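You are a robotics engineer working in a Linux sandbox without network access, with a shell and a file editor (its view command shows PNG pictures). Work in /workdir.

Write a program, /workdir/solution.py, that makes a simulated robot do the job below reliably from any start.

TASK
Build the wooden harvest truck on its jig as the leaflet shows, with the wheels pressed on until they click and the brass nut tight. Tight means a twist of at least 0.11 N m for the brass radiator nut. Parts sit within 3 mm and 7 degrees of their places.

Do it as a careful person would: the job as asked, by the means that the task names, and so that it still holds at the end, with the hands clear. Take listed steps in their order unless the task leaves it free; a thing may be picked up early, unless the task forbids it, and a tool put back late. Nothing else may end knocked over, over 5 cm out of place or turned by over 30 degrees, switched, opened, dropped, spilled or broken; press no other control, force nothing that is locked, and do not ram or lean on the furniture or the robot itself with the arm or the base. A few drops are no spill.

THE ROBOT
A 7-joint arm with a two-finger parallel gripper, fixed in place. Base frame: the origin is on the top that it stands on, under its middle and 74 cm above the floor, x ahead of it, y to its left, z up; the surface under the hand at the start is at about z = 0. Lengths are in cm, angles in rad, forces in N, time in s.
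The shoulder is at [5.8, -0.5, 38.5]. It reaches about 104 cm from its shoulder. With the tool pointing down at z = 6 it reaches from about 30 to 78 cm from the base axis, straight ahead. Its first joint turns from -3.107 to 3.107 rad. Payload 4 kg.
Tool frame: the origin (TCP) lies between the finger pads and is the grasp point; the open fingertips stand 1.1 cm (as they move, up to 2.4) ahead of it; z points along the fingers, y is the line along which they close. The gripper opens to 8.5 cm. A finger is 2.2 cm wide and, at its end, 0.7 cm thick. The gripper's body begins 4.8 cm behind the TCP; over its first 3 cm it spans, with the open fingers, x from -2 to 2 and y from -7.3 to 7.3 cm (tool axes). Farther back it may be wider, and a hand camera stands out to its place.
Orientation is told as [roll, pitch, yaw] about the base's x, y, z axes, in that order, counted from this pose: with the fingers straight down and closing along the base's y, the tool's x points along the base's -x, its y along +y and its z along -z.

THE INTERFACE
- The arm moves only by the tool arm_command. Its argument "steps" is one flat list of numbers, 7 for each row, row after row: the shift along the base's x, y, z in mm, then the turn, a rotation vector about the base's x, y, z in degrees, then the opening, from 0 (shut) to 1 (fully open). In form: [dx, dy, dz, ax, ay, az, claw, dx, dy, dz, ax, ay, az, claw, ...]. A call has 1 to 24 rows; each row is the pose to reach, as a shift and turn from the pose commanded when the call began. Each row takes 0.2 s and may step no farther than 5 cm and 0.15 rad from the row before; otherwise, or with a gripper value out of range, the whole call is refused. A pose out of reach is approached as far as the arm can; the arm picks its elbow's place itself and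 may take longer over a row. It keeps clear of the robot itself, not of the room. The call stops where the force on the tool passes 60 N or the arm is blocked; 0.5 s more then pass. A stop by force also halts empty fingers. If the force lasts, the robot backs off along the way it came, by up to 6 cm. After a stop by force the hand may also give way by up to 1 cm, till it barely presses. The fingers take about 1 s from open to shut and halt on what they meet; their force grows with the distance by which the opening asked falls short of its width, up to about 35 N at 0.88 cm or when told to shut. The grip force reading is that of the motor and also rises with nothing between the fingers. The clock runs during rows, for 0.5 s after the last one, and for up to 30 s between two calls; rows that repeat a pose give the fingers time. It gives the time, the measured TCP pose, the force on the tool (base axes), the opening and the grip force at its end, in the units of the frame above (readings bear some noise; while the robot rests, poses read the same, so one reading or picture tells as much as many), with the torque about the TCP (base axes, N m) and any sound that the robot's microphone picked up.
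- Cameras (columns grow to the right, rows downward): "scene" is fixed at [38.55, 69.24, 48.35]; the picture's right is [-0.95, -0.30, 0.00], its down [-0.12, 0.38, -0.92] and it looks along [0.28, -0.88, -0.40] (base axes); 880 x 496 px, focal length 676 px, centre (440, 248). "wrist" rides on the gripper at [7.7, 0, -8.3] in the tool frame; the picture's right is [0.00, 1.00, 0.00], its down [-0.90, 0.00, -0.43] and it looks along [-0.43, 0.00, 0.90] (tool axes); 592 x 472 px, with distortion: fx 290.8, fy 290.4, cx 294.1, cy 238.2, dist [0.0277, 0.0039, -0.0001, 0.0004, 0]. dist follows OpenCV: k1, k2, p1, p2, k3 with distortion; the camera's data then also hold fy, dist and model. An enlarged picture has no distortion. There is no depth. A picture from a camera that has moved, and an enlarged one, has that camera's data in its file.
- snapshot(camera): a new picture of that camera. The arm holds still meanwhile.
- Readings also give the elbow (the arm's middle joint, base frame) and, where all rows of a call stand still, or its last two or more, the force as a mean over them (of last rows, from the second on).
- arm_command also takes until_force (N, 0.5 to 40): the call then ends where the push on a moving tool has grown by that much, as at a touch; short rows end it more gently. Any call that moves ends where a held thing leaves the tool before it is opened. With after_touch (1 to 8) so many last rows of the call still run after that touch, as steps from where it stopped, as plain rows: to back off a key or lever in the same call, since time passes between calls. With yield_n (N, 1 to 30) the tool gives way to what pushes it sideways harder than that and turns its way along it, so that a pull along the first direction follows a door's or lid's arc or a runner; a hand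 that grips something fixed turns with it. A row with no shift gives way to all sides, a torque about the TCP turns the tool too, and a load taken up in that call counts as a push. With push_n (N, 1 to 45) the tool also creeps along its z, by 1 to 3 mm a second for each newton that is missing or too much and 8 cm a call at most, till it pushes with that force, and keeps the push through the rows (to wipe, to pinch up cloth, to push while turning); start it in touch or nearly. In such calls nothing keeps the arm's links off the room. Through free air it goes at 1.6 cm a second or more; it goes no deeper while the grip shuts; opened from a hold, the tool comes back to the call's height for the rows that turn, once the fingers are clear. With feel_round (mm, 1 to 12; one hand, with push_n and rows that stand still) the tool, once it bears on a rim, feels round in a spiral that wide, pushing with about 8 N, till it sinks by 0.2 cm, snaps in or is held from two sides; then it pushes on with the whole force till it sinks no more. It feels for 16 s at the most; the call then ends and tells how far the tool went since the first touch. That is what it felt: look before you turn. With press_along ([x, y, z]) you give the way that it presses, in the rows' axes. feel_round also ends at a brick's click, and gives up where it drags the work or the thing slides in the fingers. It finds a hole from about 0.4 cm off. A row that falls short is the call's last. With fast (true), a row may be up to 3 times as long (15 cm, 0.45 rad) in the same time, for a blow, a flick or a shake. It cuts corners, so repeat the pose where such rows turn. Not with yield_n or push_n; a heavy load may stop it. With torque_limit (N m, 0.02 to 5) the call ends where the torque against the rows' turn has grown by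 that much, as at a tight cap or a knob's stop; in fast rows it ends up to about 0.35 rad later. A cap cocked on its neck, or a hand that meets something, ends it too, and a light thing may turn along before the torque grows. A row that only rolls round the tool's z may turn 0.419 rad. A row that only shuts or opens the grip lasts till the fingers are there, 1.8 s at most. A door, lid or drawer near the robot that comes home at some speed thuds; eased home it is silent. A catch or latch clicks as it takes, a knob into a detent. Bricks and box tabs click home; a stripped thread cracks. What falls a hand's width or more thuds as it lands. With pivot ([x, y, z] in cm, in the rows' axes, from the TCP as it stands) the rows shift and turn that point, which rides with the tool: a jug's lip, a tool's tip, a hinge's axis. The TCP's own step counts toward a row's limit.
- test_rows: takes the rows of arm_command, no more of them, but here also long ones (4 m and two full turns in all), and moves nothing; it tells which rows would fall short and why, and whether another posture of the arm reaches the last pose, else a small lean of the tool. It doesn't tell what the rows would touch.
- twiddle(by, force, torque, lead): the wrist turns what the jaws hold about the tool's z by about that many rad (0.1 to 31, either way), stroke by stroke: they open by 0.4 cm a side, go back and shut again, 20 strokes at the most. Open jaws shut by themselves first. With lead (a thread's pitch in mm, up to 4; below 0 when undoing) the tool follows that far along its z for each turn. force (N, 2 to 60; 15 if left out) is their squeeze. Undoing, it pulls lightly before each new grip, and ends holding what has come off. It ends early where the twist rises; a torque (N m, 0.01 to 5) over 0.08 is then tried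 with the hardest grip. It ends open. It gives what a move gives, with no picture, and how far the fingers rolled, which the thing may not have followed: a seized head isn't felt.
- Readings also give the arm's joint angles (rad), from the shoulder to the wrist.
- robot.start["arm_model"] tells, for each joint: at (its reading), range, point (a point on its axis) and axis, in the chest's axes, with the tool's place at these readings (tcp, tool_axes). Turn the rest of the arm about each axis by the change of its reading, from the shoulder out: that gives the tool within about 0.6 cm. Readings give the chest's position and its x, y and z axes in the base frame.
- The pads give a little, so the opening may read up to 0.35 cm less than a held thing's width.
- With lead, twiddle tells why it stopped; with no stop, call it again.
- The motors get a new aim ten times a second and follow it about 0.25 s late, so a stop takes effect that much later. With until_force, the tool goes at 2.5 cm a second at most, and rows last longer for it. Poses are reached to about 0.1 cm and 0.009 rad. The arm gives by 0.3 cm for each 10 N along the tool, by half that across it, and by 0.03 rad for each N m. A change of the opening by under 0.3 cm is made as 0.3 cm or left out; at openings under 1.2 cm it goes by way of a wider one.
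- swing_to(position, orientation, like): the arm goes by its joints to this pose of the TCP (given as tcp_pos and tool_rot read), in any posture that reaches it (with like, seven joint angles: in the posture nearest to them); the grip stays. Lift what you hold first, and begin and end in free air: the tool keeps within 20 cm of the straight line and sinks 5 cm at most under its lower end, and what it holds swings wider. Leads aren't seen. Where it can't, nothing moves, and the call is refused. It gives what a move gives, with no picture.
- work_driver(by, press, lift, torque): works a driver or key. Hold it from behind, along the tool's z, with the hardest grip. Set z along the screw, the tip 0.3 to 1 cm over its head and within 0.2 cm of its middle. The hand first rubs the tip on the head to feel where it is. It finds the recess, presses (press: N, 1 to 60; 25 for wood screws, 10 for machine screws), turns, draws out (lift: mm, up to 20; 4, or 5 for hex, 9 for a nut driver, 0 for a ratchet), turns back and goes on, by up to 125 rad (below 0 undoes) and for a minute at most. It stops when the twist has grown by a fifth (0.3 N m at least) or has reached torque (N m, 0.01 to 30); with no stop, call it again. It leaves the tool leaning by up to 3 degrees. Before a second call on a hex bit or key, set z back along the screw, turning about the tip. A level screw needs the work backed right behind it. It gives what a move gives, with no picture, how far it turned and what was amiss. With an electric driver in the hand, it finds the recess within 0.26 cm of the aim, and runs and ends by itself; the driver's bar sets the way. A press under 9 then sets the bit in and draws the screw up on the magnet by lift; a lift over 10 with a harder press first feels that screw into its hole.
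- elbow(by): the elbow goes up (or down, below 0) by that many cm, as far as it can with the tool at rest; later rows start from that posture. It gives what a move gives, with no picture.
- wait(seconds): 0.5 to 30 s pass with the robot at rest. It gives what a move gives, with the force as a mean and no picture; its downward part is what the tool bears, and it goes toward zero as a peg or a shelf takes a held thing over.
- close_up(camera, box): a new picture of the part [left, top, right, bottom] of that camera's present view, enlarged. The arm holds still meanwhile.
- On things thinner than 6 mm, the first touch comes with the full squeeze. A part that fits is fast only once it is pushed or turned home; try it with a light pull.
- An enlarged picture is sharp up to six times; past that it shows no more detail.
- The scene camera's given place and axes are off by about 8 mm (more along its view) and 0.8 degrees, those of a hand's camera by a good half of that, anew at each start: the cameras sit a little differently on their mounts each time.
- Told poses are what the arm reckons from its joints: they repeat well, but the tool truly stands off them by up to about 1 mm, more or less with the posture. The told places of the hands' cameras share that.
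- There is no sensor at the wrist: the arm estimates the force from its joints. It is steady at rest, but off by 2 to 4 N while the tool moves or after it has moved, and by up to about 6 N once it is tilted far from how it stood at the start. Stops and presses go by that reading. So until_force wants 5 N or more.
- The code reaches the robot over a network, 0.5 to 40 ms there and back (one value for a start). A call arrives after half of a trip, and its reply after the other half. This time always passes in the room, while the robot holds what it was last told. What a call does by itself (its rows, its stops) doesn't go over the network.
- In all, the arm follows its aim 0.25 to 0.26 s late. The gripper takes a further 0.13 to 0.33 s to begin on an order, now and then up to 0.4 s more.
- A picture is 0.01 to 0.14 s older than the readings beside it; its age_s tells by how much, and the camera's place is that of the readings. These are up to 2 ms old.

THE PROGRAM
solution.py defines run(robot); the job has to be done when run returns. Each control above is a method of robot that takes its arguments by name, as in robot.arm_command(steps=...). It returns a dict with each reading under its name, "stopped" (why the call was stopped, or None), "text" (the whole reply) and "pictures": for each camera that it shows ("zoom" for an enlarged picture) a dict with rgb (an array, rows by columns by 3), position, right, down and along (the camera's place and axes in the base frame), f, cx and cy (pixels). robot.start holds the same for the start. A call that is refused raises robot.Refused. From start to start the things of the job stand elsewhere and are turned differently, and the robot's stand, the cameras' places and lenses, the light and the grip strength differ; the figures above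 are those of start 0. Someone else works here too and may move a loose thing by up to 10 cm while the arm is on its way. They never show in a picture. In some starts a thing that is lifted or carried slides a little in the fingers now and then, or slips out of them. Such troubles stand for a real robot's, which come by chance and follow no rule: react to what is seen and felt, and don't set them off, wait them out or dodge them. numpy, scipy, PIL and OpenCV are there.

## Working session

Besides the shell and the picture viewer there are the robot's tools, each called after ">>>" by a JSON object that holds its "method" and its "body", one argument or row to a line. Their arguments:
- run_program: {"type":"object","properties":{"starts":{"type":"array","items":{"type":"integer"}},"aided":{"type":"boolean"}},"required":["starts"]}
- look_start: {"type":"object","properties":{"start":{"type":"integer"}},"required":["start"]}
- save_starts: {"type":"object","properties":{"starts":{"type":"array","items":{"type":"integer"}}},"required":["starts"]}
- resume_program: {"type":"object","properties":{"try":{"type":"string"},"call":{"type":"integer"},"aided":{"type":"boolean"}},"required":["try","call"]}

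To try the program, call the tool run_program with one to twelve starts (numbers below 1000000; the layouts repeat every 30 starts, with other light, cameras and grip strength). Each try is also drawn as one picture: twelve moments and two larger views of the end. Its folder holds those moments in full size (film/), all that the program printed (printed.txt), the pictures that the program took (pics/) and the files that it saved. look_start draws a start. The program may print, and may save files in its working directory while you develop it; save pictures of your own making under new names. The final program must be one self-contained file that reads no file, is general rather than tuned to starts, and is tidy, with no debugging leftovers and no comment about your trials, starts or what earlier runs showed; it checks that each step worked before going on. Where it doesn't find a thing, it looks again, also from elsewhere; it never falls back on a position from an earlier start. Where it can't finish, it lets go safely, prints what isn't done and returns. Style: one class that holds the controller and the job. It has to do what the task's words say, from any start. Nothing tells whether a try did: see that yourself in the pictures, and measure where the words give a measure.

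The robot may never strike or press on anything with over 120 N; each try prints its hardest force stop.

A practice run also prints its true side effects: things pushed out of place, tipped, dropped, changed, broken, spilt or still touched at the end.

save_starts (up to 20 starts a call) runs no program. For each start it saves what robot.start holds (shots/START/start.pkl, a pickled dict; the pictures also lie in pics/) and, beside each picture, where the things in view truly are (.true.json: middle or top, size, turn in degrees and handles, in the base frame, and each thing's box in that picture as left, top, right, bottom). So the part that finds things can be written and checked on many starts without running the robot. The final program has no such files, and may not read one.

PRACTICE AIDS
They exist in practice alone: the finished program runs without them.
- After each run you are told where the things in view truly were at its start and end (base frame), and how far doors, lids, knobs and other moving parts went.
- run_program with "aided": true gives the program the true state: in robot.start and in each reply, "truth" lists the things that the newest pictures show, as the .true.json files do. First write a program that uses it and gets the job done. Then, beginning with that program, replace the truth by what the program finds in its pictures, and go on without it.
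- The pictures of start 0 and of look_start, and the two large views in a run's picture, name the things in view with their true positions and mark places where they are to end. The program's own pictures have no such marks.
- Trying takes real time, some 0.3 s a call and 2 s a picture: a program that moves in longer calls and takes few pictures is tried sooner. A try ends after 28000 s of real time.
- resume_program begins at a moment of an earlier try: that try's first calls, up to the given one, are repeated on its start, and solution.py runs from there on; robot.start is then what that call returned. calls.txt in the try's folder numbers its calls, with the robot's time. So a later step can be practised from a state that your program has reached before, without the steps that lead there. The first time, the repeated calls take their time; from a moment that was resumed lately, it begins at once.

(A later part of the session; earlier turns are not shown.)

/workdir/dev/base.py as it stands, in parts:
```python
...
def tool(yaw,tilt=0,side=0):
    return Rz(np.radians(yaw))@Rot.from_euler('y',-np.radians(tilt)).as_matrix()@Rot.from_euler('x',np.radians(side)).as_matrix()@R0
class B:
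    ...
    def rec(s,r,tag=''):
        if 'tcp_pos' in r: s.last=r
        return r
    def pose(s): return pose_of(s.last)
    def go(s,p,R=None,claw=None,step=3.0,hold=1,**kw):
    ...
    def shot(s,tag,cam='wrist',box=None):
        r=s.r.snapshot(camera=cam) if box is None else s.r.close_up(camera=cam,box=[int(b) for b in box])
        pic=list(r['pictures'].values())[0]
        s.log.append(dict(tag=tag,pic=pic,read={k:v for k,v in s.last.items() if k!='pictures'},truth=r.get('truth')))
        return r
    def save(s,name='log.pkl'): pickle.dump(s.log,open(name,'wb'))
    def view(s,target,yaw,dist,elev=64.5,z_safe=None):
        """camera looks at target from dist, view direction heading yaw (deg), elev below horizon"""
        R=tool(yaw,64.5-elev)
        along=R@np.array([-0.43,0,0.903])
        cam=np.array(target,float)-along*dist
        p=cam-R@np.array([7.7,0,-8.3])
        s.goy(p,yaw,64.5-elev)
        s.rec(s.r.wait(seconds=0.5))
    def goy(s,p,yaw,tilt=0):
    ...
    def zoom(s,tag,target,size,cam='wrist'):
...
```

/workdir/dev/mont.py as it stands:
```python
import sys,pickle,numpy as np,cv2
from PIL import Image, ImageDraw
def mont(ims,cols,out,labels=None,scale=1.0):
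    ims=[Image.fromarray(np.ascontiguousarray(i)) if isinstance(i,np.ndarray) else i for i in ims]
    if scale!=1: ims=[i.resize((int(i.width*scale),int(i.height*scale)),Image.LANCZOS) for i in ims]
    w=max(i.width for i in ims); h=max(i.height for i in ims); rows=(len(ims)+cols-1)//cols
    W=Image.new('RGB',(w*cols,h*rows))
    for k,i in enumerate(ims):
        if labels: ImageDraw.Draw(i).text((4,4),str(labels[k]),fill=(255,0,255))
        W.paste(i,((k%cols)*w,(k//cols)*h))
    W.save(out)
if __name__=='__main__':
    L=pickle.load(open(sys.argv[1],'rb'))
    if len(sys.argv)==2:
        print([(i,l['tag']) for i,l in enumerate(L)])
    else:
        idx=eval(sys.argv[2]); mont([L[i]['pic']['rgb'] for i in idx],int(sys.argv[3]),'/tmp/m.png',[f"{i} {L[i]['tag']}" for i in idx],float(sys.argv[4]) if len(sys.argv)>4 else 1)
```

View /tmp/m.png

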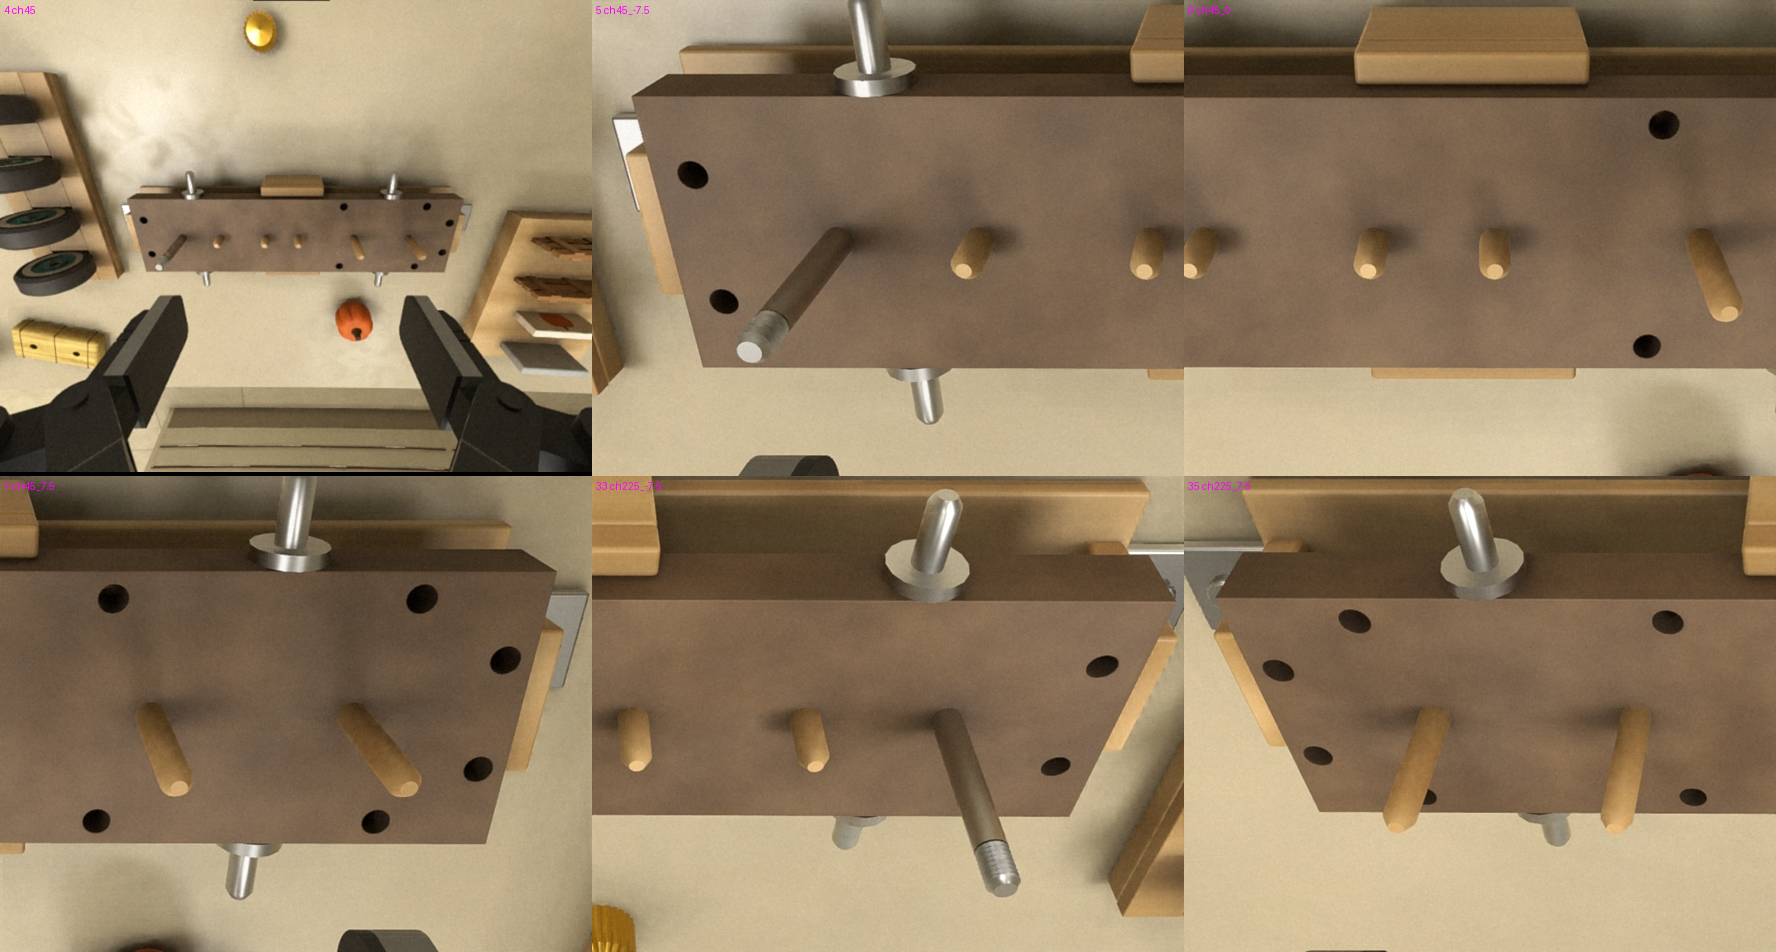

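```bash
cd /workdir; cat > dev/ba0.py <<'EOF'
import pickle,numpy as np,cv2
from scipy.optimize import least_squares
from scipy.spatial.transform import Rotation as Rot
L=pickle.load(open('runs/004_start0/log.pkl','rb'))
def proj(pic,X,he,df=0,dc=(0,0)):
    A=np.array([pic['right'],pic['down'],pic['along']]); c=np.array(pic['position'])+A.T@he[:3]
    A=Rot.from_rotvec(he[3:6]).as_matrix()@A
    v=(np.atleast_2d(X)-c)@A.T; x=v[:,:2]/v[:,2:]
    f=np.array([pic['f'],pic.get('fy',pic['f'])])
    if 'dist' in pic:
        k1,k2,p1,p2,k3=pic['dist']; r2=(x**2).sum(1,keepdims=True)
        x=x*(1+k1*r2+k2*r2**2)+np.c_[2*p1*x[:,0]*x[:,1]+p2*(r2[:,0]+2*x[:,0]**2),p1*(r2[:,0]+2*x[:,1]**2)+2*p2*x[:,0]*x[:,1]]
    return x*f*(1+df)+[pic['cx'],pic['cy']]+np.array(dc)
def world(P,ch):
    return np.atleast_2d(P)@Rot.from_euler('z',ch[2]).as_matrix().T+[ch[0],ch[1],0]
H0=np.array([[-10.7,1.4],[-10.7,-1.4],[3.7,2.45],[3.7,-2.45],[9.7,2.45],[9.7,-2.45],[11.2,1.2],[11.2,-1.2]]); H0=np.c_[H0,np.full(8,4.2)]
ch0=np.array([57.3,-10.7,np.radians(135)])
def blobs(pic):
    g=pic['rgb'].astype(np.float32).mean(2); g=cv2.GaussianBlur(g,(0,0),0.7)
    k=int(pic['f']/20*1.2)|1
    bg=cv2.morphologyEx(g,cv2.MORPH_CLOSE,cv2.getStructuringElement(cv2.MORPH_ELLIPSE,(k,k)))
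    m=(g<0.58*bg).astype(np.uint8); n,lab,st,ce=cv2.connectedComponentsWithStats(m); out=[]
    for i in range(1,n):
        if st[i,4]<8: continue
        ys,xs=np.nonzero(lab==i); C=np.cov(xs,ys); ev=np.linalg.eigvalsh(C)
        if ev[0]<=0: continue
        fill=st[i,4]/(4*np.pi*np.sqrt(ev.prod()))
        if fill>0.985 and ev[1]/ev[0]<5 and xs.min()>0 and ys.min()>0 and xs.max()<g.shape[1]-1 and ys.max()<g.shape[0]-1: out.append([*ce[i],2*np.sqrt(ev[1])])
    return np.array(out).reshape(-1,3)
if __name__=='__main__':
    B=[blobs(l['pic']) for l in L[:44]]
    x=np.r_[np.zeros(6),H0.ravel(),0,0,0]
    for tol in (1.0,0.5,0.25,0.15):
        obs=[]
        for i,l in enumerate(L[:44]):
            pic=l['pic']
            if not len(B[i]): continue
            W=world(x[6:30].reshape(8,3),ch0); uv=proj(pic,W,x[:6])
            for j in range(8):
                d=np.linalg.norm(B[i][:,:2]-uv[j],axis=1); sc=pic['f']/np.linalg.norm(W[j]-pic['position'])
                if d.min()<tol*sc and 0.2<B[i][d.argmin(),2]/sc<0.45: obs.append((i,j,B[i][d.argmin(),:2],sc,B[i][d.argmin(),2]/sc))
        def res(x):
            W=world(x[6:30].reshape(8,3),ch0)
            return np.concatenate([(proj(L[i]['pic'],W[j],x[:6],x[30],x[31:33])[0]-uv)/sc for i,j,uv,sc,_ in obs])
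        s=least_squares(res,x,loss='soft_l1',f_scale=0.03); x=s.x
        print(tol,len(obs),np.sqrt(np.mean(s.fun**2)))
    np.set_printoptions(precision=3,suppress=True)
    print(x[:3],np.degrees(x[3:6]),x[30:]); print(x[6:30].reshape(8,3)); print(np.median([o[4] for o in obs]))
    r=s.fun.reshape(-1,2)
    for v in range(11):
        m=np.array([o[0]//4==v for o in obs]); print(L[v*4]['tag'],m.sum(),r[m].mean(0),r[m].std(0))
    np.save('dev/he0.npy',x)
EOF
python3 dev/ba0.py
```

```text
1.0 99 0.010154938175072032
0.5 99 0.01016512375212767
0.25 99 0.01016506034929479
0.15 99 0.010165060323567301
[ 0.093 -0.117  0.389] [ 0.233  0.329 -0.045] [ 0.001 -0.444 -0.293]
[[-11.024   1.322   4.112]
 [-11.029  -1.466   4.11 ]
 [  3.327   2.361   4.077]
 [  3.32   -2.526   4.074]
 [  9.117   2.354   4.057]
 [  9.109  -2.533   4.061]
 [ 10.959   1.104   4.06 ]
 [ 10.956  -1.288   4.056]]
0.3077922277920853
ch20 10 [ 0.012 -0.002] [0.006 0.002]
ch45 12 [-0.001  0.001] [0.003 0.005]
ch45 9 [-0.008  0.004] [0.012 0.003]
ch90 9 [ 0.009 -0.001] [0.002 0.004]
ch135 8 [-0.023  0.011] [0.002 0.003]
ch135 6 [ 0.015 -0.021] [0.005 0.009]
ch180 9 [0.004 0.   ] [0.003 0.005]
ch225 12 [ 0.007 -0.001] [0.011 0.003]
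ch225 9 [-0.001 -0.006] [0.004 0.002]
ch270 9 [-0.013  0.004] [0.003 0.002]
ch315 6 [-0.005  0.004] [0.004 0.002]
```

```bash
cd /workdir; python3 dev/mont.py runs/004_start0/log.pkl "[47,52,57,62,67,72]" 3; cp /tmp/m.png /tmp/m1.png;  python3 dev/mont.py runs/004_start0/log.pkl "[44,45]" 2;  cp /tmp/m.png /tmp/m2.png; python3 dev/mont.py runs/004_start0/log.pkl "[77,78,80,81,83,85]" 3
```

```text
(no output)
```

View /tmp/m1.png

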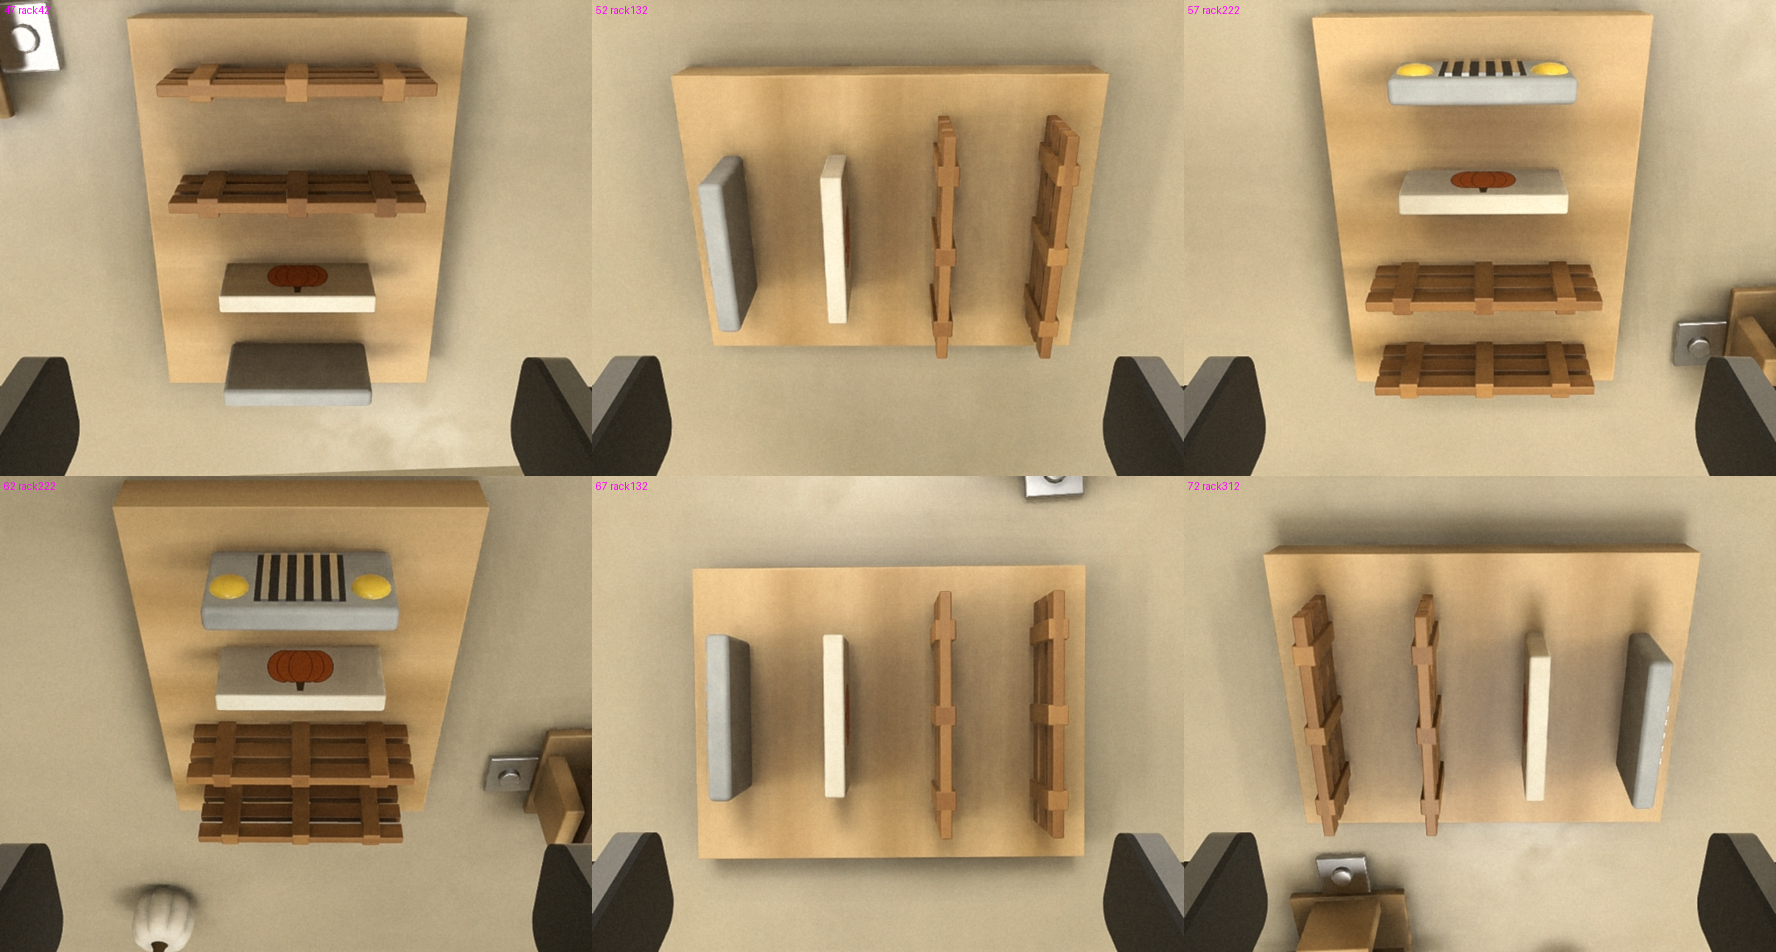

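View /tmp/m2.png

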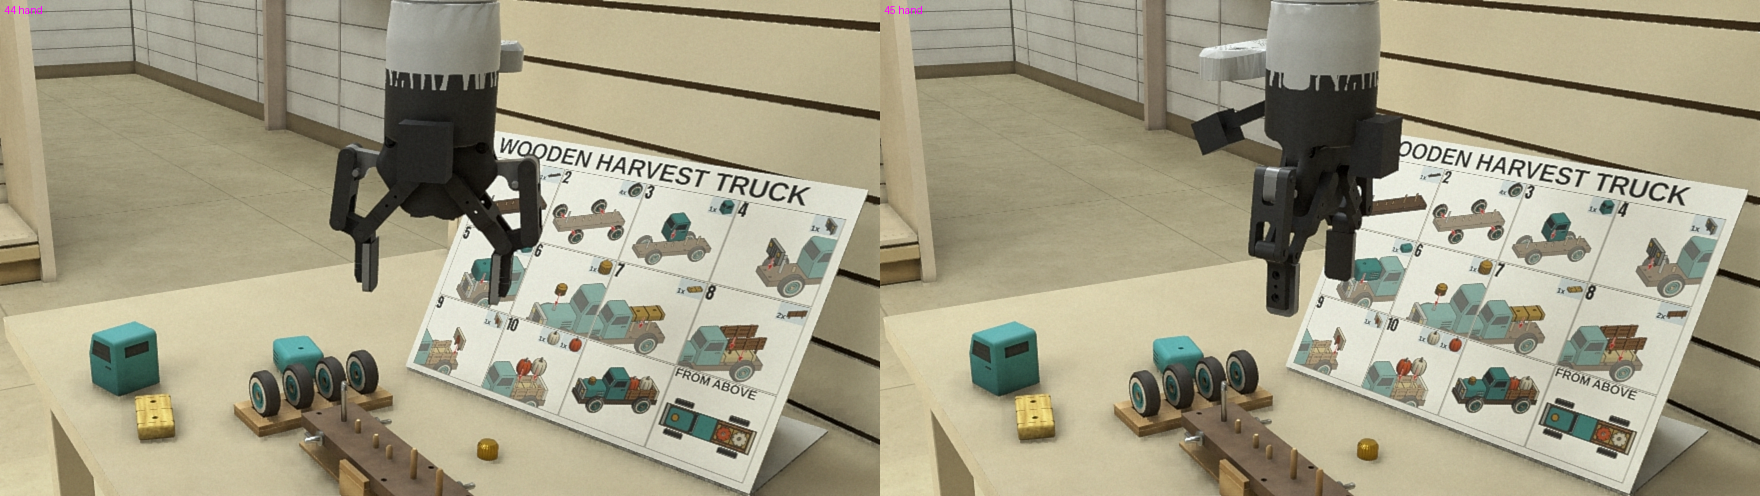

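View /tmp/m.png

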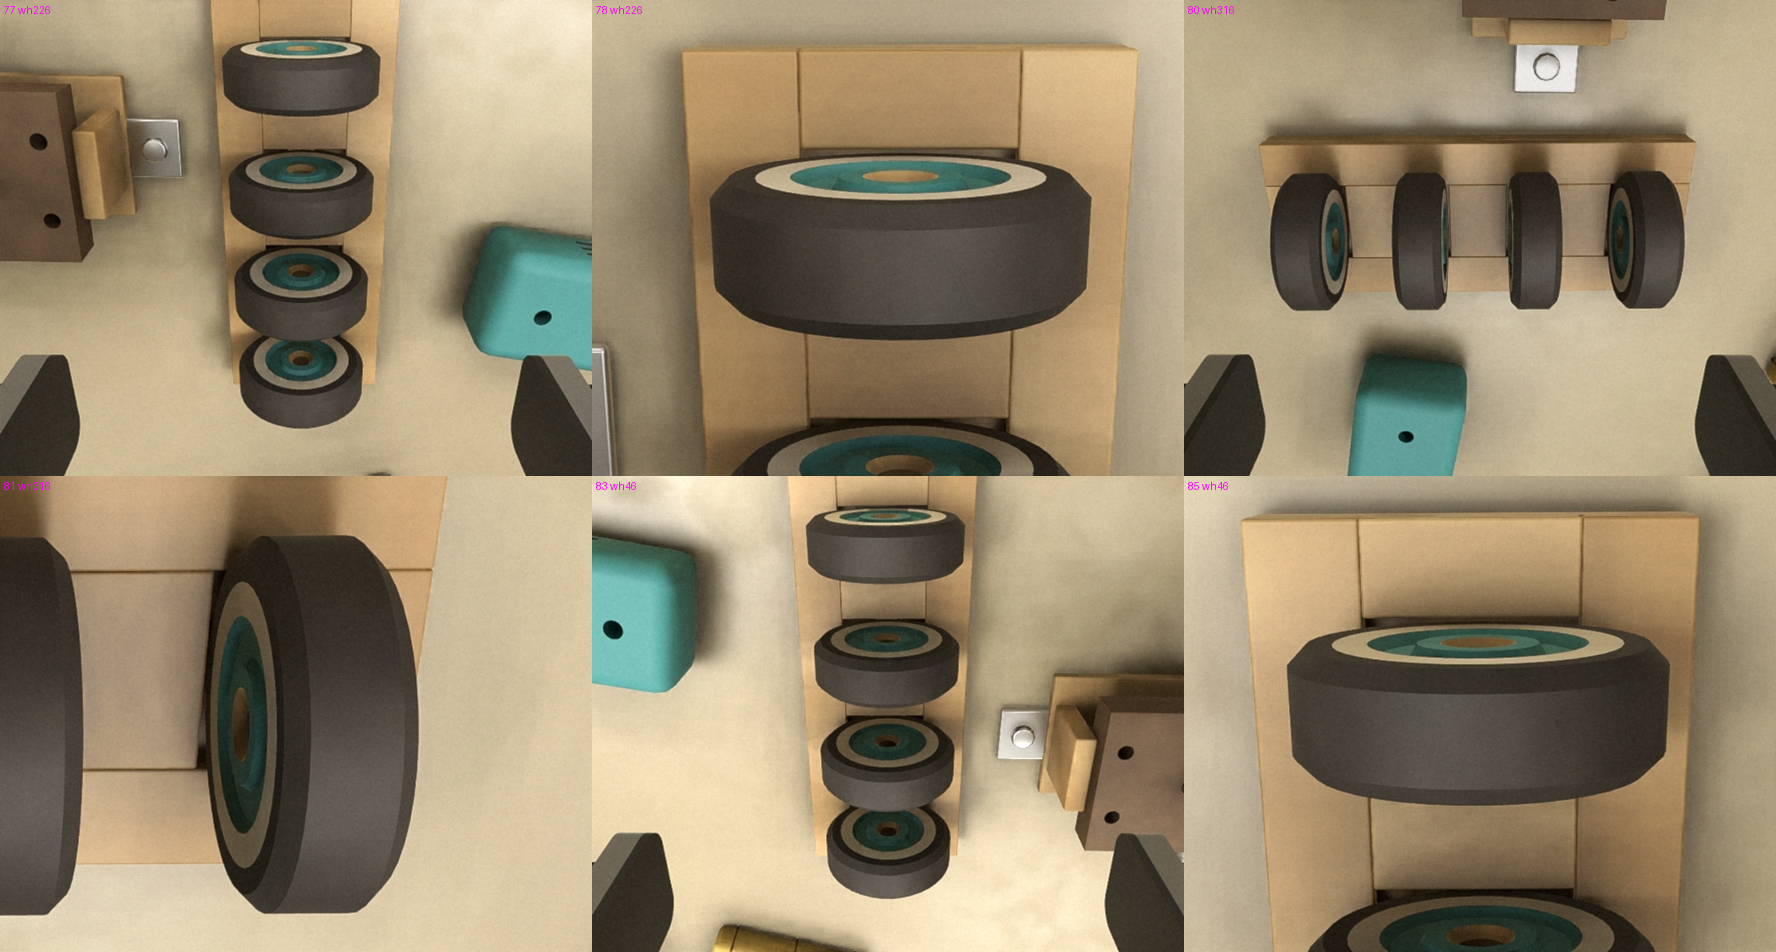

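```bash
cd /workdir; cat > dev/lay.py <<'EOF'
import json,numpy as np,pickle
def things(s):
    T={}
    for c in ('scene','wrist'):
        for t in json.load(open(f'/workdir/shots/{s}/pics/000_{c}.true.json'))['things']: T[(t['name'],tuple(t['centre']))]=t
    return list(T.values())
def short(n): return n.split()[0] if ('pumpkin' in n) else (n.split()[0]+'_holder' if 'holder' in n else n.split()[-1])
if __name__=='__main__':
  sizes={}
  for s in range(20):
    T=things(s)
    for t in T: sizes.setdefault(short(t['name']),set()).add((tuple(t['size']),tuple(t['foot_top_z'])))
    ch=[t for t in T if 'chassis' in t['name']]
    rr=' '.join(f"{short(t['name'])}:{np.hypot(t['centre'][0]-6,t['centre'][1]):.0f}" for t in T if not 27<np.hypot(t['centre'][0]-6,t['centre'][1])<70)
    if not ch: print(s,'no chassis',rr); continue
    c=np.array(ch[0]['centre'][:2]); a=np.radians(ch[0]['yaw']); R=np.array([[np.cos(a),np.sin(a)],[-np.sin(a),np.cos(a)]])
    f=lambda p:'%.0f,%.0f'%tuple(R@(np.array(p[:2])-c))
    print(s,'base',f([0,0]),'|',' '.join(f"{short(t['name'])[:4]} {f(t['centre'])}@{(t['yaw']-ch[0]['yaw']+180)%360-180:.0f}" for t in T if short(t['name']) in('leaflet','cab','hood','nut','bale','white','orange','grille')),'||',rr)
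  for k,v in sizes.items(): print(k,v)
EOF
python3 dev/lay.py
```

```text
0 base 48,33 | hood -30,6@171 cab -36,-14@17 gril 23,-13@87 bale -24,-14@164 oran 6,-10@-73 whit 32,11@-70 nut -2,13@-169 leaf -7,33@17 || hood:77 cab:90 bale:81 white:21 wheel:71
1 no chassis hood:79 cab:71
2 base 53,-12 | hood -42,7@152 cab -26,-7@-26 gril 32,1@117 bale 2,12@5 oran -2,-11@119 whit 35,-9@-108 nut -32,-15@-133 || hood:91 cab:73 tailgate:23 grille:20 white:12 wheel:71 wheel:74 nut:79
3 base 53,-12 | hood -26,-16@165 cab -33,7@12 gril 28,4@118 bale 1,-9@-83 oran 21,-12@-150 whit 42,3@130 nut 13,-8@-112 || hood:75 cab:83 grille:24 white:12 wheel:71
4 base 53,-12 | hood -30,14@-169 cab -38,-6@-13 gril 23,-6@99 bale 2,13@115 oran 33,-1@-134 whit 46,6@118 nut -32,-15@-34 || hood:81 cab:86 tailgate:27 grille:25 orange:18 white:18 wheel:70 wheel:71 wheel:71 wheel:72 nut:79 wheel_holder:71
5 base 48,33 | hood -16,11@-142 cab -27,2@5 gril 28,-11@97 bale 13,-15@143 oran 17,14@-94 whit 28,7@32 nut 6,6@-20 leaf 1,31@-4 || cab:75 white:27 wheel:79 wheel:76 wheel:75 wheel:73
6 base -42,23 | hood -10,10@159 cab -33,6@4 gril 23,-13@112 bale -0,10@-122 oran 12,15@132 whit 43,-12@131 nut -1,-12@-73 leaf -1,29@5 || cab:13 white:86 wheel:26 wheel:24
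7 base -52,33 | hood -17,-10@149 cab -31,-3@33 gril 26,-10@94 bale 14,-13@91 oran 7,-17@-73 whit 7,9@-63 nut -42,-9@97 || side:83 side:81 tailgate:84 grille:86 bale:77 orange:73
8 base -52,33 | hood -22,-16@146 cab -37,-3@-12 gril 27,-14@123 bale 5,-10@-14 oran -9,8@-55 whit 7,12@-163 nut 1,14@-77 leaf 12,30@-9 || side:82 side:79 tailgate:85 grille:89
9 base -47,28 | hood -5,10@42 cab -33,-4@11 gril 25,-11@70 bale -11,-16@40 oran 9,13@-163 whit 14,7@-25 nut 5,8@-140 leaf -0,33@7 || side:76 side:76 tailgate:76 grille:76
10 base 48,33 | hood -32,20@-95 cab -34,-13@-15 gril 27,-14@81 bale -7,9@-55 oran 0,-13@-102 whit 47,2@157 nut 3,11@18 || hood:75 cab:89 wheel:76 wheel:74 wheel:71
11 no chassis side:75 side:74 tailgate:76 grille:78 white:88 wheel:27 wheel:24
12 base -52,23 | hood -28,-10@-96 cab -35,1@-33 gril 26,-8@88 bale 3,8@-110 oran 43,3@76 whit 18,16@152 nut -6,10@170 leaf -11,27@1 || cab:22 side:77 side:76 tailgate:78 grille:79 orange:92 wheel:26
13 base 48,33 | hood -4,-15@131 cab -24,-14@-36 gril 26,-11@109 bale 2,13@-86 oran 38,-0@-74 whit 27,16@82 nut -32,-9@168 leaf -13,32@1 || cab:81 white:23 wheel:73 wheel:71 nut:85
14 base 48,-7 | hood -36,20@19 cab -31,-8@-25 gril 25,-2@110 bale -4,16@169 oran -14,-8@-119 whit 40,8@10 nut 7,10@128 || hood:83 cab:73 side:23 side:26 tailgate:20 grille:18 white:16
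15 no chassis bale:73 orange:86 white:84 wheel:26 wheel:24 nut:20 wheel_holder:27
16 no chassis hood:78 cab:79 wheel:75 wheel:73 wheel:71 nut:77
17 base 53,18 | hood -36,10@164 cab -32,-6@0 gril 24,-12@64 bale 2,-12@18 oran 40,-12@-12 whit 26,8@-122 nut -21,-4@-108 leaf 5,33@0 || hood:86 cab:86 white:26 wheel:71 nut:74
18 no chassis hood:86 cab:85 white:14 wheel:71 wheel:72 wheel:73 wheel:75
19 base -52,18 | hood -17,-10@-113 cab -29,-12@-6 gril 23,-2@83 bale 6,-14@40 oran 5,11@-33 whit 35,7@64 nut 19,-14@115 || side:72 side:72 tailgate:72 grille:72 white:83 wheel:24 wheel:24 wheel:24 wheel:26 nut:72
hood {((6.4, 4.8, 3.4), (0.0, 3.4))}
cab {((5.6, 5.8, 6.6), (0.0, 6.6))}
side {((8.4, 0.7, 3.9), (0.7, 4.6))}
tailgate {((0.7, 5.6, 3.7), (0.7, 4.4))}
grille {((0.8, 5.6, 4.3), (0.7, 5.0))}
bale {((8.0, 3.8, 1.6), (0.0, 1.6))}
orange {((3.6, 3.6, 3.9), (0.0, 3.9))}
white {((3.6, 3.6, 3.9), (0.0, 3.9))}
wheel {((5.0, 5.0, 1.6), (0.7, 5.9))}
nut {((2.1, 2.1, 1.7), (0.0, 1.7))}
leaflet {((42.0, 19.3, 26.5), (0.0, 26.5))}
chassis {((23.4, 6.0, 5.6), (2.8, 8.4))}
wheel_holder {((6.4, 16.4, 1.3), (0.0, 1.3))}
rail_holder {((11.2, 15.0, 1.8), (0.0, 1.8))}
```

```bash
cd /workdir; cat >> dev/base.py <<'EOF'
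    def grip(s,claw,n=3):
        s.claw=claw
        return s.rec(s.r.arm_command(steps=[0,0,0,0,0,0,claw]*n))
EOF
cat dev/base.py > solution.py; cat >> solution.py <<'EOF'
def run(robot):
    b=B(robot)
    T={t['name']:t for t in robot.start['truth']}
    C=np.array([53.0,13.4,4.1]); u=np.array([np.cos(np.radians(45)),np.sin(np.radians(45)),0])
    b.go([50,10,35],tool(30))
    for yaw,d,el in [(45,26,64.5),(135,22,64.5),(135,24,85),(225,28,64.5),(315,24,64.5),(315,24,50)]:
        b.view(C,yaw,d,el)
        for k in (-7.5,7.5): b.zoom(f'ch{yaw}_{k}',C+k*u,12)
    b.goy([50,5,30],270)
    for name,yaws,size in [('teal truck cab',[(236,64.5),(236,45),(146,64.5),(146,50),(56,64.5),(100,80)],12),('little hay bale',[(85,64.5),(175,64.5),(175,45),(220,80)],11),('teal truck hood',[(267,64.5),(177,64.5),(87,64.5),(87,45),(130,80)],10),('brass radiator nut',[(135,64.5),(200,45),(270,80)],5),('orange wooden pumpkin',[(135,64.5),(200,45),(270,85)],7),('white wooden pumpkin',[(135,64.5),(200,45),(270,85)],7)]:
        t=T[name]
        for yaw,el in yaws:
            b.view(t['centre'],yaw,25 if el>55 else 30,el); b.zoom(name,t['centre'],size)
    b.save()
    b.goy([45,-10,30],180)
    for p,yaw in (([42,-15,35],150),([45,0,30],180),([42,10,40],190),([32,0,22],180)):
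        b.goy(p,yaw); b.shot('base')
    b.goy([55,-5,22],90); b.goy([55,-5,22],0+10)
    for yaw in (10,90,180):
        b.goy([55,-5,22],yaw)
        for c in (1,0.3):
            b.grip(c); b.zoom('hand',[55,-5,30],40,'scene')
    b.grip(1)
    # lift things and show their undersides to the scene camera
    for name,z,w in [('teal truck cab',3.5,0),('teal truck hood',2.2,0),('orange wooden pumpkin',2.6,0),('brass radiator nut',2.7,0)]:
        t=T[name]; c=np.array(t['centre']); az=np.degrees(np.arctan2(c[1],c[0]-6))
        yaw=t['yaw'] if 90<(t['yaw']-az)%360<270 else t['yaw']+180
        if 'teal' not in name: yaw=135
        b.goy([c[0],c[1],18],yaw); b.grip(min(1,(t['size'][1]+2)/8.5)); b.go([c[0],c[1],z],step=2,hold=2); b.zoom('pre '+name,c,12)
        r=b.grip(0); print(name,r['opening'],r['grip_force'],r['tcp_pos'],r['wrist_force']); b.zoom('held '+name,c,12)
        R=b.pose()[1]
        b.go([c[0],c[1],18],step=2); b.zoom('lift '+name,[c[0],c[1],18-z+c[2]],12)
        b.goy([55,-5,30],180)
        for ang in (50,105):
            b.go([55,-5,40],Rot.from_euler('x',-np.radians(ang)).as_matrix()@tool(180),hold=2)
            p,Rr=b.pose(); b.zoom('under '+name,p+Rr[:,2]*2,14,'scene')
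        b.go([55,-5,30],tool(180)); b.goy([c[0],c[1],18],yaw); b.go([c[0],c[1],z+0.1],step=2,hold=2); b.grip(min(1,(t['size'][1]+2)/8.5)); b.go([c[0],c[1],18])
        b.save()
EOF
```

```text
(no output)
```

>>> {"method": "run_program", "body": {
  "starts": [9],
  "aided": true
}}

```text
start 9: the program ran to its end; ended at 267 s after 203 calls; force stops 0; side effects: none; picture: runs/005_start9/film.png
truly, at the start (base frame, cm): teal truck hood middle [42.7, 17.0, 1.7], turned 87.0 degrees; teal truck cab middle [32.8, -13.0, 3.3], turned 56.0 degrees; slatted truck side middle [75.4, 29.8, 2.7], turned 25.0 degrees; slatted truck side middle [73.8, 33.3, 2.7], turned 25.0 degrees; cream truck tailgate middle [77.0, 26.3, 2.6], turned 115.0 degrees; silver truck grille middle [78.5, 22.9, 2.9], turned 115.0 degrees; little hay bale middle [56.3, -5.5, 0.8], turned 85.0 degrees; orange wooden pumpkin middle [50.1, 29.5, 2.0], turned -118.0 degrees; white wooden pumpkin middle [58.0, 28.4, 2.0], turned 20.0 degrees; wooden truck wheel middle [39.8, -1.1, 3.3], turned 37.0 degrees; wooden truck wheel middle [37.4, 2.1, 3.3], turned 37.0 degrees; wooden truck wheel middle [35.0, 5.4, 3.3], turned 37.0 degrees; wooden truck wheel middle [32.6, 8.6, 3.3], turned 37.0 degrees; brass radiator nut middle [50.9, 22.3, 0.9], turned -95.0 degrees; truck leaflet middle [29.6, 36.8, 13.3], turned 52.0 degrees; wooden truck chassis middle [53.0, 13.4, 5.6], turned 45.0 degrees
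truly, at the end (base frame, cm): teal truck hood middle [42.6, 17.0, 1.7], turned 87.0 degrees; teal truck cab middle [32.8, -13.0, 3.3], turned 56.0 degrees; slatted truck side middle [75.4, 29.8, 2.7], turned 25.0 degrees; slatted truck side middle [73.8, 33.3, 2.7], turned 25.0 degrees; cream truck tailgate middle [77.0, 26.3, 2.6], turned 115.0 degrees; silver truck grille middle [78.5, 22.9, 2.9], turned 115.0 degrees; little hay bale middle [56.3, -5.5, 0.8], turned 85.0 degrees; orange wooden pumpkin middle [50.2, 29.4, 2.0], turned -120.0 degrees; white wooden pumpkin middle [58.0, 28.4, 2.0], turned 20.0 degrees; wooden truck wheel middle [39.8, -1.1, 3.3], turned 37.0 degrees; wooden truck wheel middle [37.4, 2.1, 3.3], turned 37.0 degrees; wooden truck wheel middle [35.0, 5.4, 3.3], turned 37.0 degrees; wooden truck wheel middle [32.6, 8.6, 3.3], turned 37.0 degrees; brass radiator nut middle [50.9, 22.3, 0.9], turned -96.0 degrees; wooden truck chassis middle [53.0, 13.4, 5.6], turned 45.0 degrees; truck leaflet middle [29.6, 36.8, 13.3], turned 52.0 degrees
)
joints allow a turn about the tool's z of: [6.109, 0.0]
chest position: [-0.03, -0.01, 38.5]
chest axes: [[1.0, 0.0, 0.0], [0.0, 1.0, 0.0], [0.0, 0.0, 1.0]]
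!! [56.06884343 16.46884343 21.084     ] 225 34.2]
out of reach, approached as far as the arm can: row 1 (row 1: joint 6, 7 at its end (1 is at the shoulder); short by 0.4 cm and 0.14 rad)
joints allow a turn about the tool's z of: [6.109, 0.0]
chest position: [-0.03, -0.01, 38.5]
chest axes: [[1.0, 0.0, 0.0], [0.0, 1.0, 0.0], [0.0, 0.0, 1.0]]
!! [56.06884343 16.46884343 21.084     ] 225 34.2]
out of reach, approached as far as the arm can: row 1 (row 1: joint 6, 7 at its end (1 is at the shoulder); short by 0.4 cm and 0.14 rad)
joints allow a turn about the tool's z of: [6.109, 0.0]
chest position: [-0.03, -0.01, 38.5]
chest axes: [[1.0, 0.0, 0.0], [0.0, 1.0, 0.0], [0.0, 0.0, 1.0]]
!! [51.14738023 15.25261977 17.472     ] 315 4.2]
out of reach, approached as far as the arm can: row 1 (row 1: joint 6, 7 at its end (1 is at the shoulder); short by 0.1 cm and 0.122 rad)
joints allow a turn about the tool's z of: [6.109, 0.0]
chest position: [-0.03, -0.01, 38.5]
chest axes: [[1.0, 0.0, 0.0], [0.0, 1.0, 0.0], [0.0, 0.0, 1.0]]
!! [51.14738023 15.25261977 17.472     ] 315 34.2]
out of reach, approached as far as the arm can: row 1 (row 1: joint 6, 7 at its end (1 is at the shoulder); short by 0.1 cm and 0.14 rad)
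joints allow a turn about the tool's z of: [6.109, 0.0]
chest position: [-0.03, -0.01, 38.5]
chest axes: [[1.0, 0.0, 0.0], [0.0, 1.0, 0.0], [0.0, 0.0, 1.0]]
!! [60.600094   33.32172167 17.97643795] 200 .61]
out of reach, approached as far as the arm can: row 9 (row 9: joint 4 at its end (1 is at the shoulder); short by 0.6 cm and 0.052 rad)
joints allow a turn about the tool's z of: [2.793, -3.316]
chest position: [-0.03, -0.01, 38.5]
chest axes: [[1.0, 0.0, 0.0], [0.0, 1.0, 0.0], [0.0, 0.0, 1.0]]
!! [68.500094   32.22172167 17.97643795] 200 3.8]
out of reach, approached as far as the arm can: row 6 (row 6: joint 4 at its end (1 is at the shoulder); short by 0.5 cm and 0.035 rad)
joints allow a turn about the tool's z of: [2.443, -3.491]
chest position: [-0.03, -0.01, 38.5]
chest axes: [[1.0, 0.0, 0.0], [0.0, 1.0, 0.0], [0.0, 0.0, 1.0]]
teal truck cab 6.08 27.0 [32.77, -13.05, 3.52] [1.1, -1.7, -2.2]
teal truck hood 4.8 27.5 [42.7, 17.01, 2.23] [-1.6, 0.7, 1.1]
orange wooden pumpkin 3.55 27.9 [50.09, 29.53, 2.56] [-1.3, -1.0, 0.9]
brass radiator nut 2.08 27.4 [50.87, 22.25, 2.64] [-0.2, 0.7, 1.8]
```

```bash
cd /workdir; python3 dev/mont.py runs/005_start9/log.pkl; grep '!!' runs/005_start9/printed.txt | cut -c1-60; python3 dev/mont.py runs/005_start9/log.pkl "range(12,36)" 6 0.5
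```

```text
[(0, 'ch45_-7.5'), (1, 'ch45_7.5'), (2, 'ch135_-7.5'), (3, 'ch135_7.5'), (4, 'ch135_-7.5'), (5, 'ch135_7.5'), (6, 'ch225_-7.5'), (7, 'ch225_7.5'), (8, 'ch315_-7.5'), (9, 'ch315_7.5'), (10, 'ch315_-7.5'), (11, 'ch315_7.5'), (12, 'teal truck cab'), (13, 'teal truck cab'), (14, 'teal truck cab'), (15, 'teal truck cab'), (16, 'teal truck cab'), (17, 'teal truck cab'), (18, 'little hay bale'), (19, 'little hay bale'), (20, 'little hay bale'), (21, 'little hay bale'), (22, 'teal truck hood'), (23, 'teal truck hood'), (24, 'teal truck hood'), (25, 'teal truck hood'), (26, 'teal truck hood'), (27, 'brass radiator nut'), (28, 'brass radiator nut'), (29, 'brass radiator nut'), (30, 'orange wooden pumpkin'), (31, 'orange wooden pumpkin'), (32, 'orange wooden pumpkin'), (33, 'white wooden pumpkin'), (34, 'white wooden pumpkin'), (35, 'white wooden pumpkin'), (36, 'base'), (37, 'base'), (38, 'base'), (39, 'base'), (40, 'hand'), (41, 'hand'), (42, 'hand'), (43, 'hand'), (44, 'hand'), (45, 'hand'), (46, 'pre teal truck cab'), (47, 'held teal truck cab'), (48, 'lift teal truck cab'), (49, 'under teal truck cab'), (50, 'under teal truck cab'), (51, 'pre teal truck hood'), (52, 'held teal truck hood'), (53, 'lift teal truck hood'), (54, 'under teal truck hood'), (55, 'under teal truck hood'), (56, 'pre orange wooden pumpkin'), (57, 'held orange wooden pumpkin'), (58, 'lift orange wooden pumpkin'), (59, 'under orange wooden pumpkin'), (60, 'under orange wooden pumpkin'), (61, 'pre brass radiator nut'), (62, 'held brass radiator nut'), (63, 'lift brass radiator nut'), (64, 'under brass radiator nut'), (65, 'under brass radiator nut')]
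!! [54.24450793 12.15549207 15.666     ] 135 4.1]
!! [51.42393538 14.97606462 17.54272385] 135 4.2]
!! [56.06884343 16.46884343 21.084     ] 225 34.2]
!! [56.06884343 16.46884343 21.084     ] 225 34.2]
!! [51.14738023 15.25261977 17.472     ] 315 4.2]
!! [51.14738023 15.25261977 17.472     ] 315 34.2]
!! [60.600094   33.32172167 17.97643795] 200 .61]
!! [68.500094   32.22172167 17.97643795] 200 3.8]
```

View /tmp/m.png

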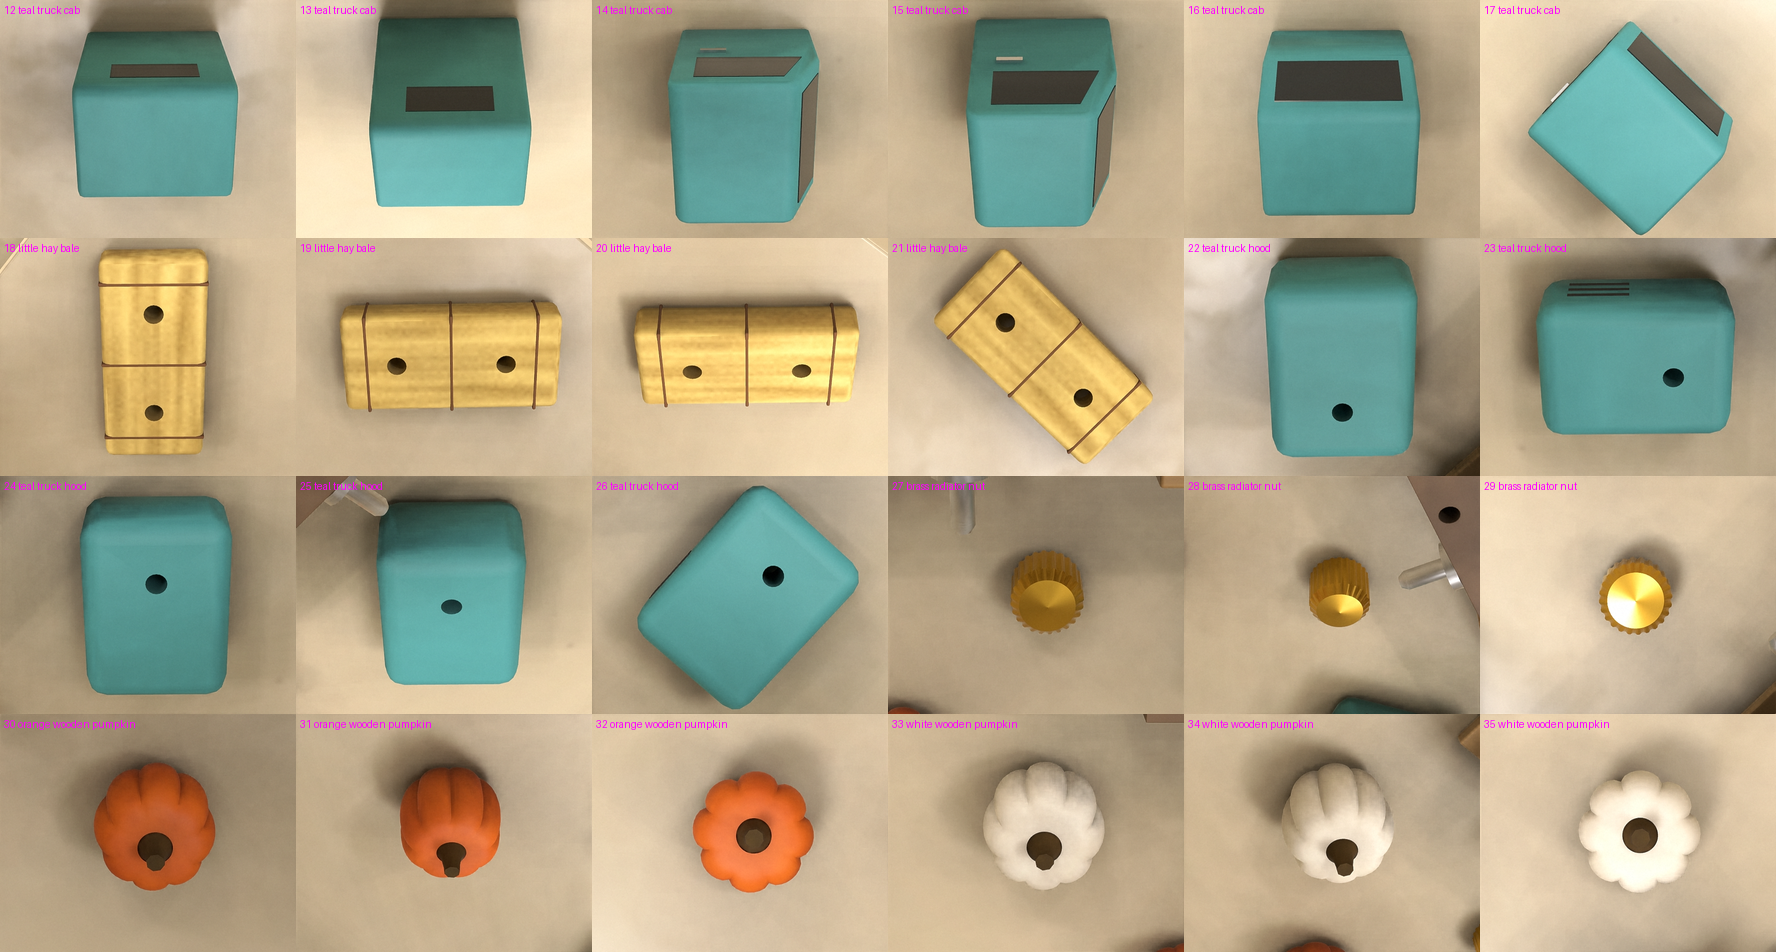

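```bash
cd /workdir; python3 dev/mont.py runs/005_start9/log.pkl "[46,47,48,51,52,53,56,57,58,61,62,63]" 6 0.5; cp /tmp/m.png /tmp/m1.png; python3 dev/mont.py runs/005_start9/log.pkl "[49,50,54,55,59,60,64,65]" 4 0.5; cp /tmp/m.png /tmp/m2.png;  python3 dev/mont.py runs/005_start9/log.pkl "[36,37,38,39]" 4 0.75; cp /tmp/m.png /tmp/m3.png; python3 dev/mont.py runs/005_start9/log.pkl "range(40,46)" 3 0.65
```

```text
(no output)
```

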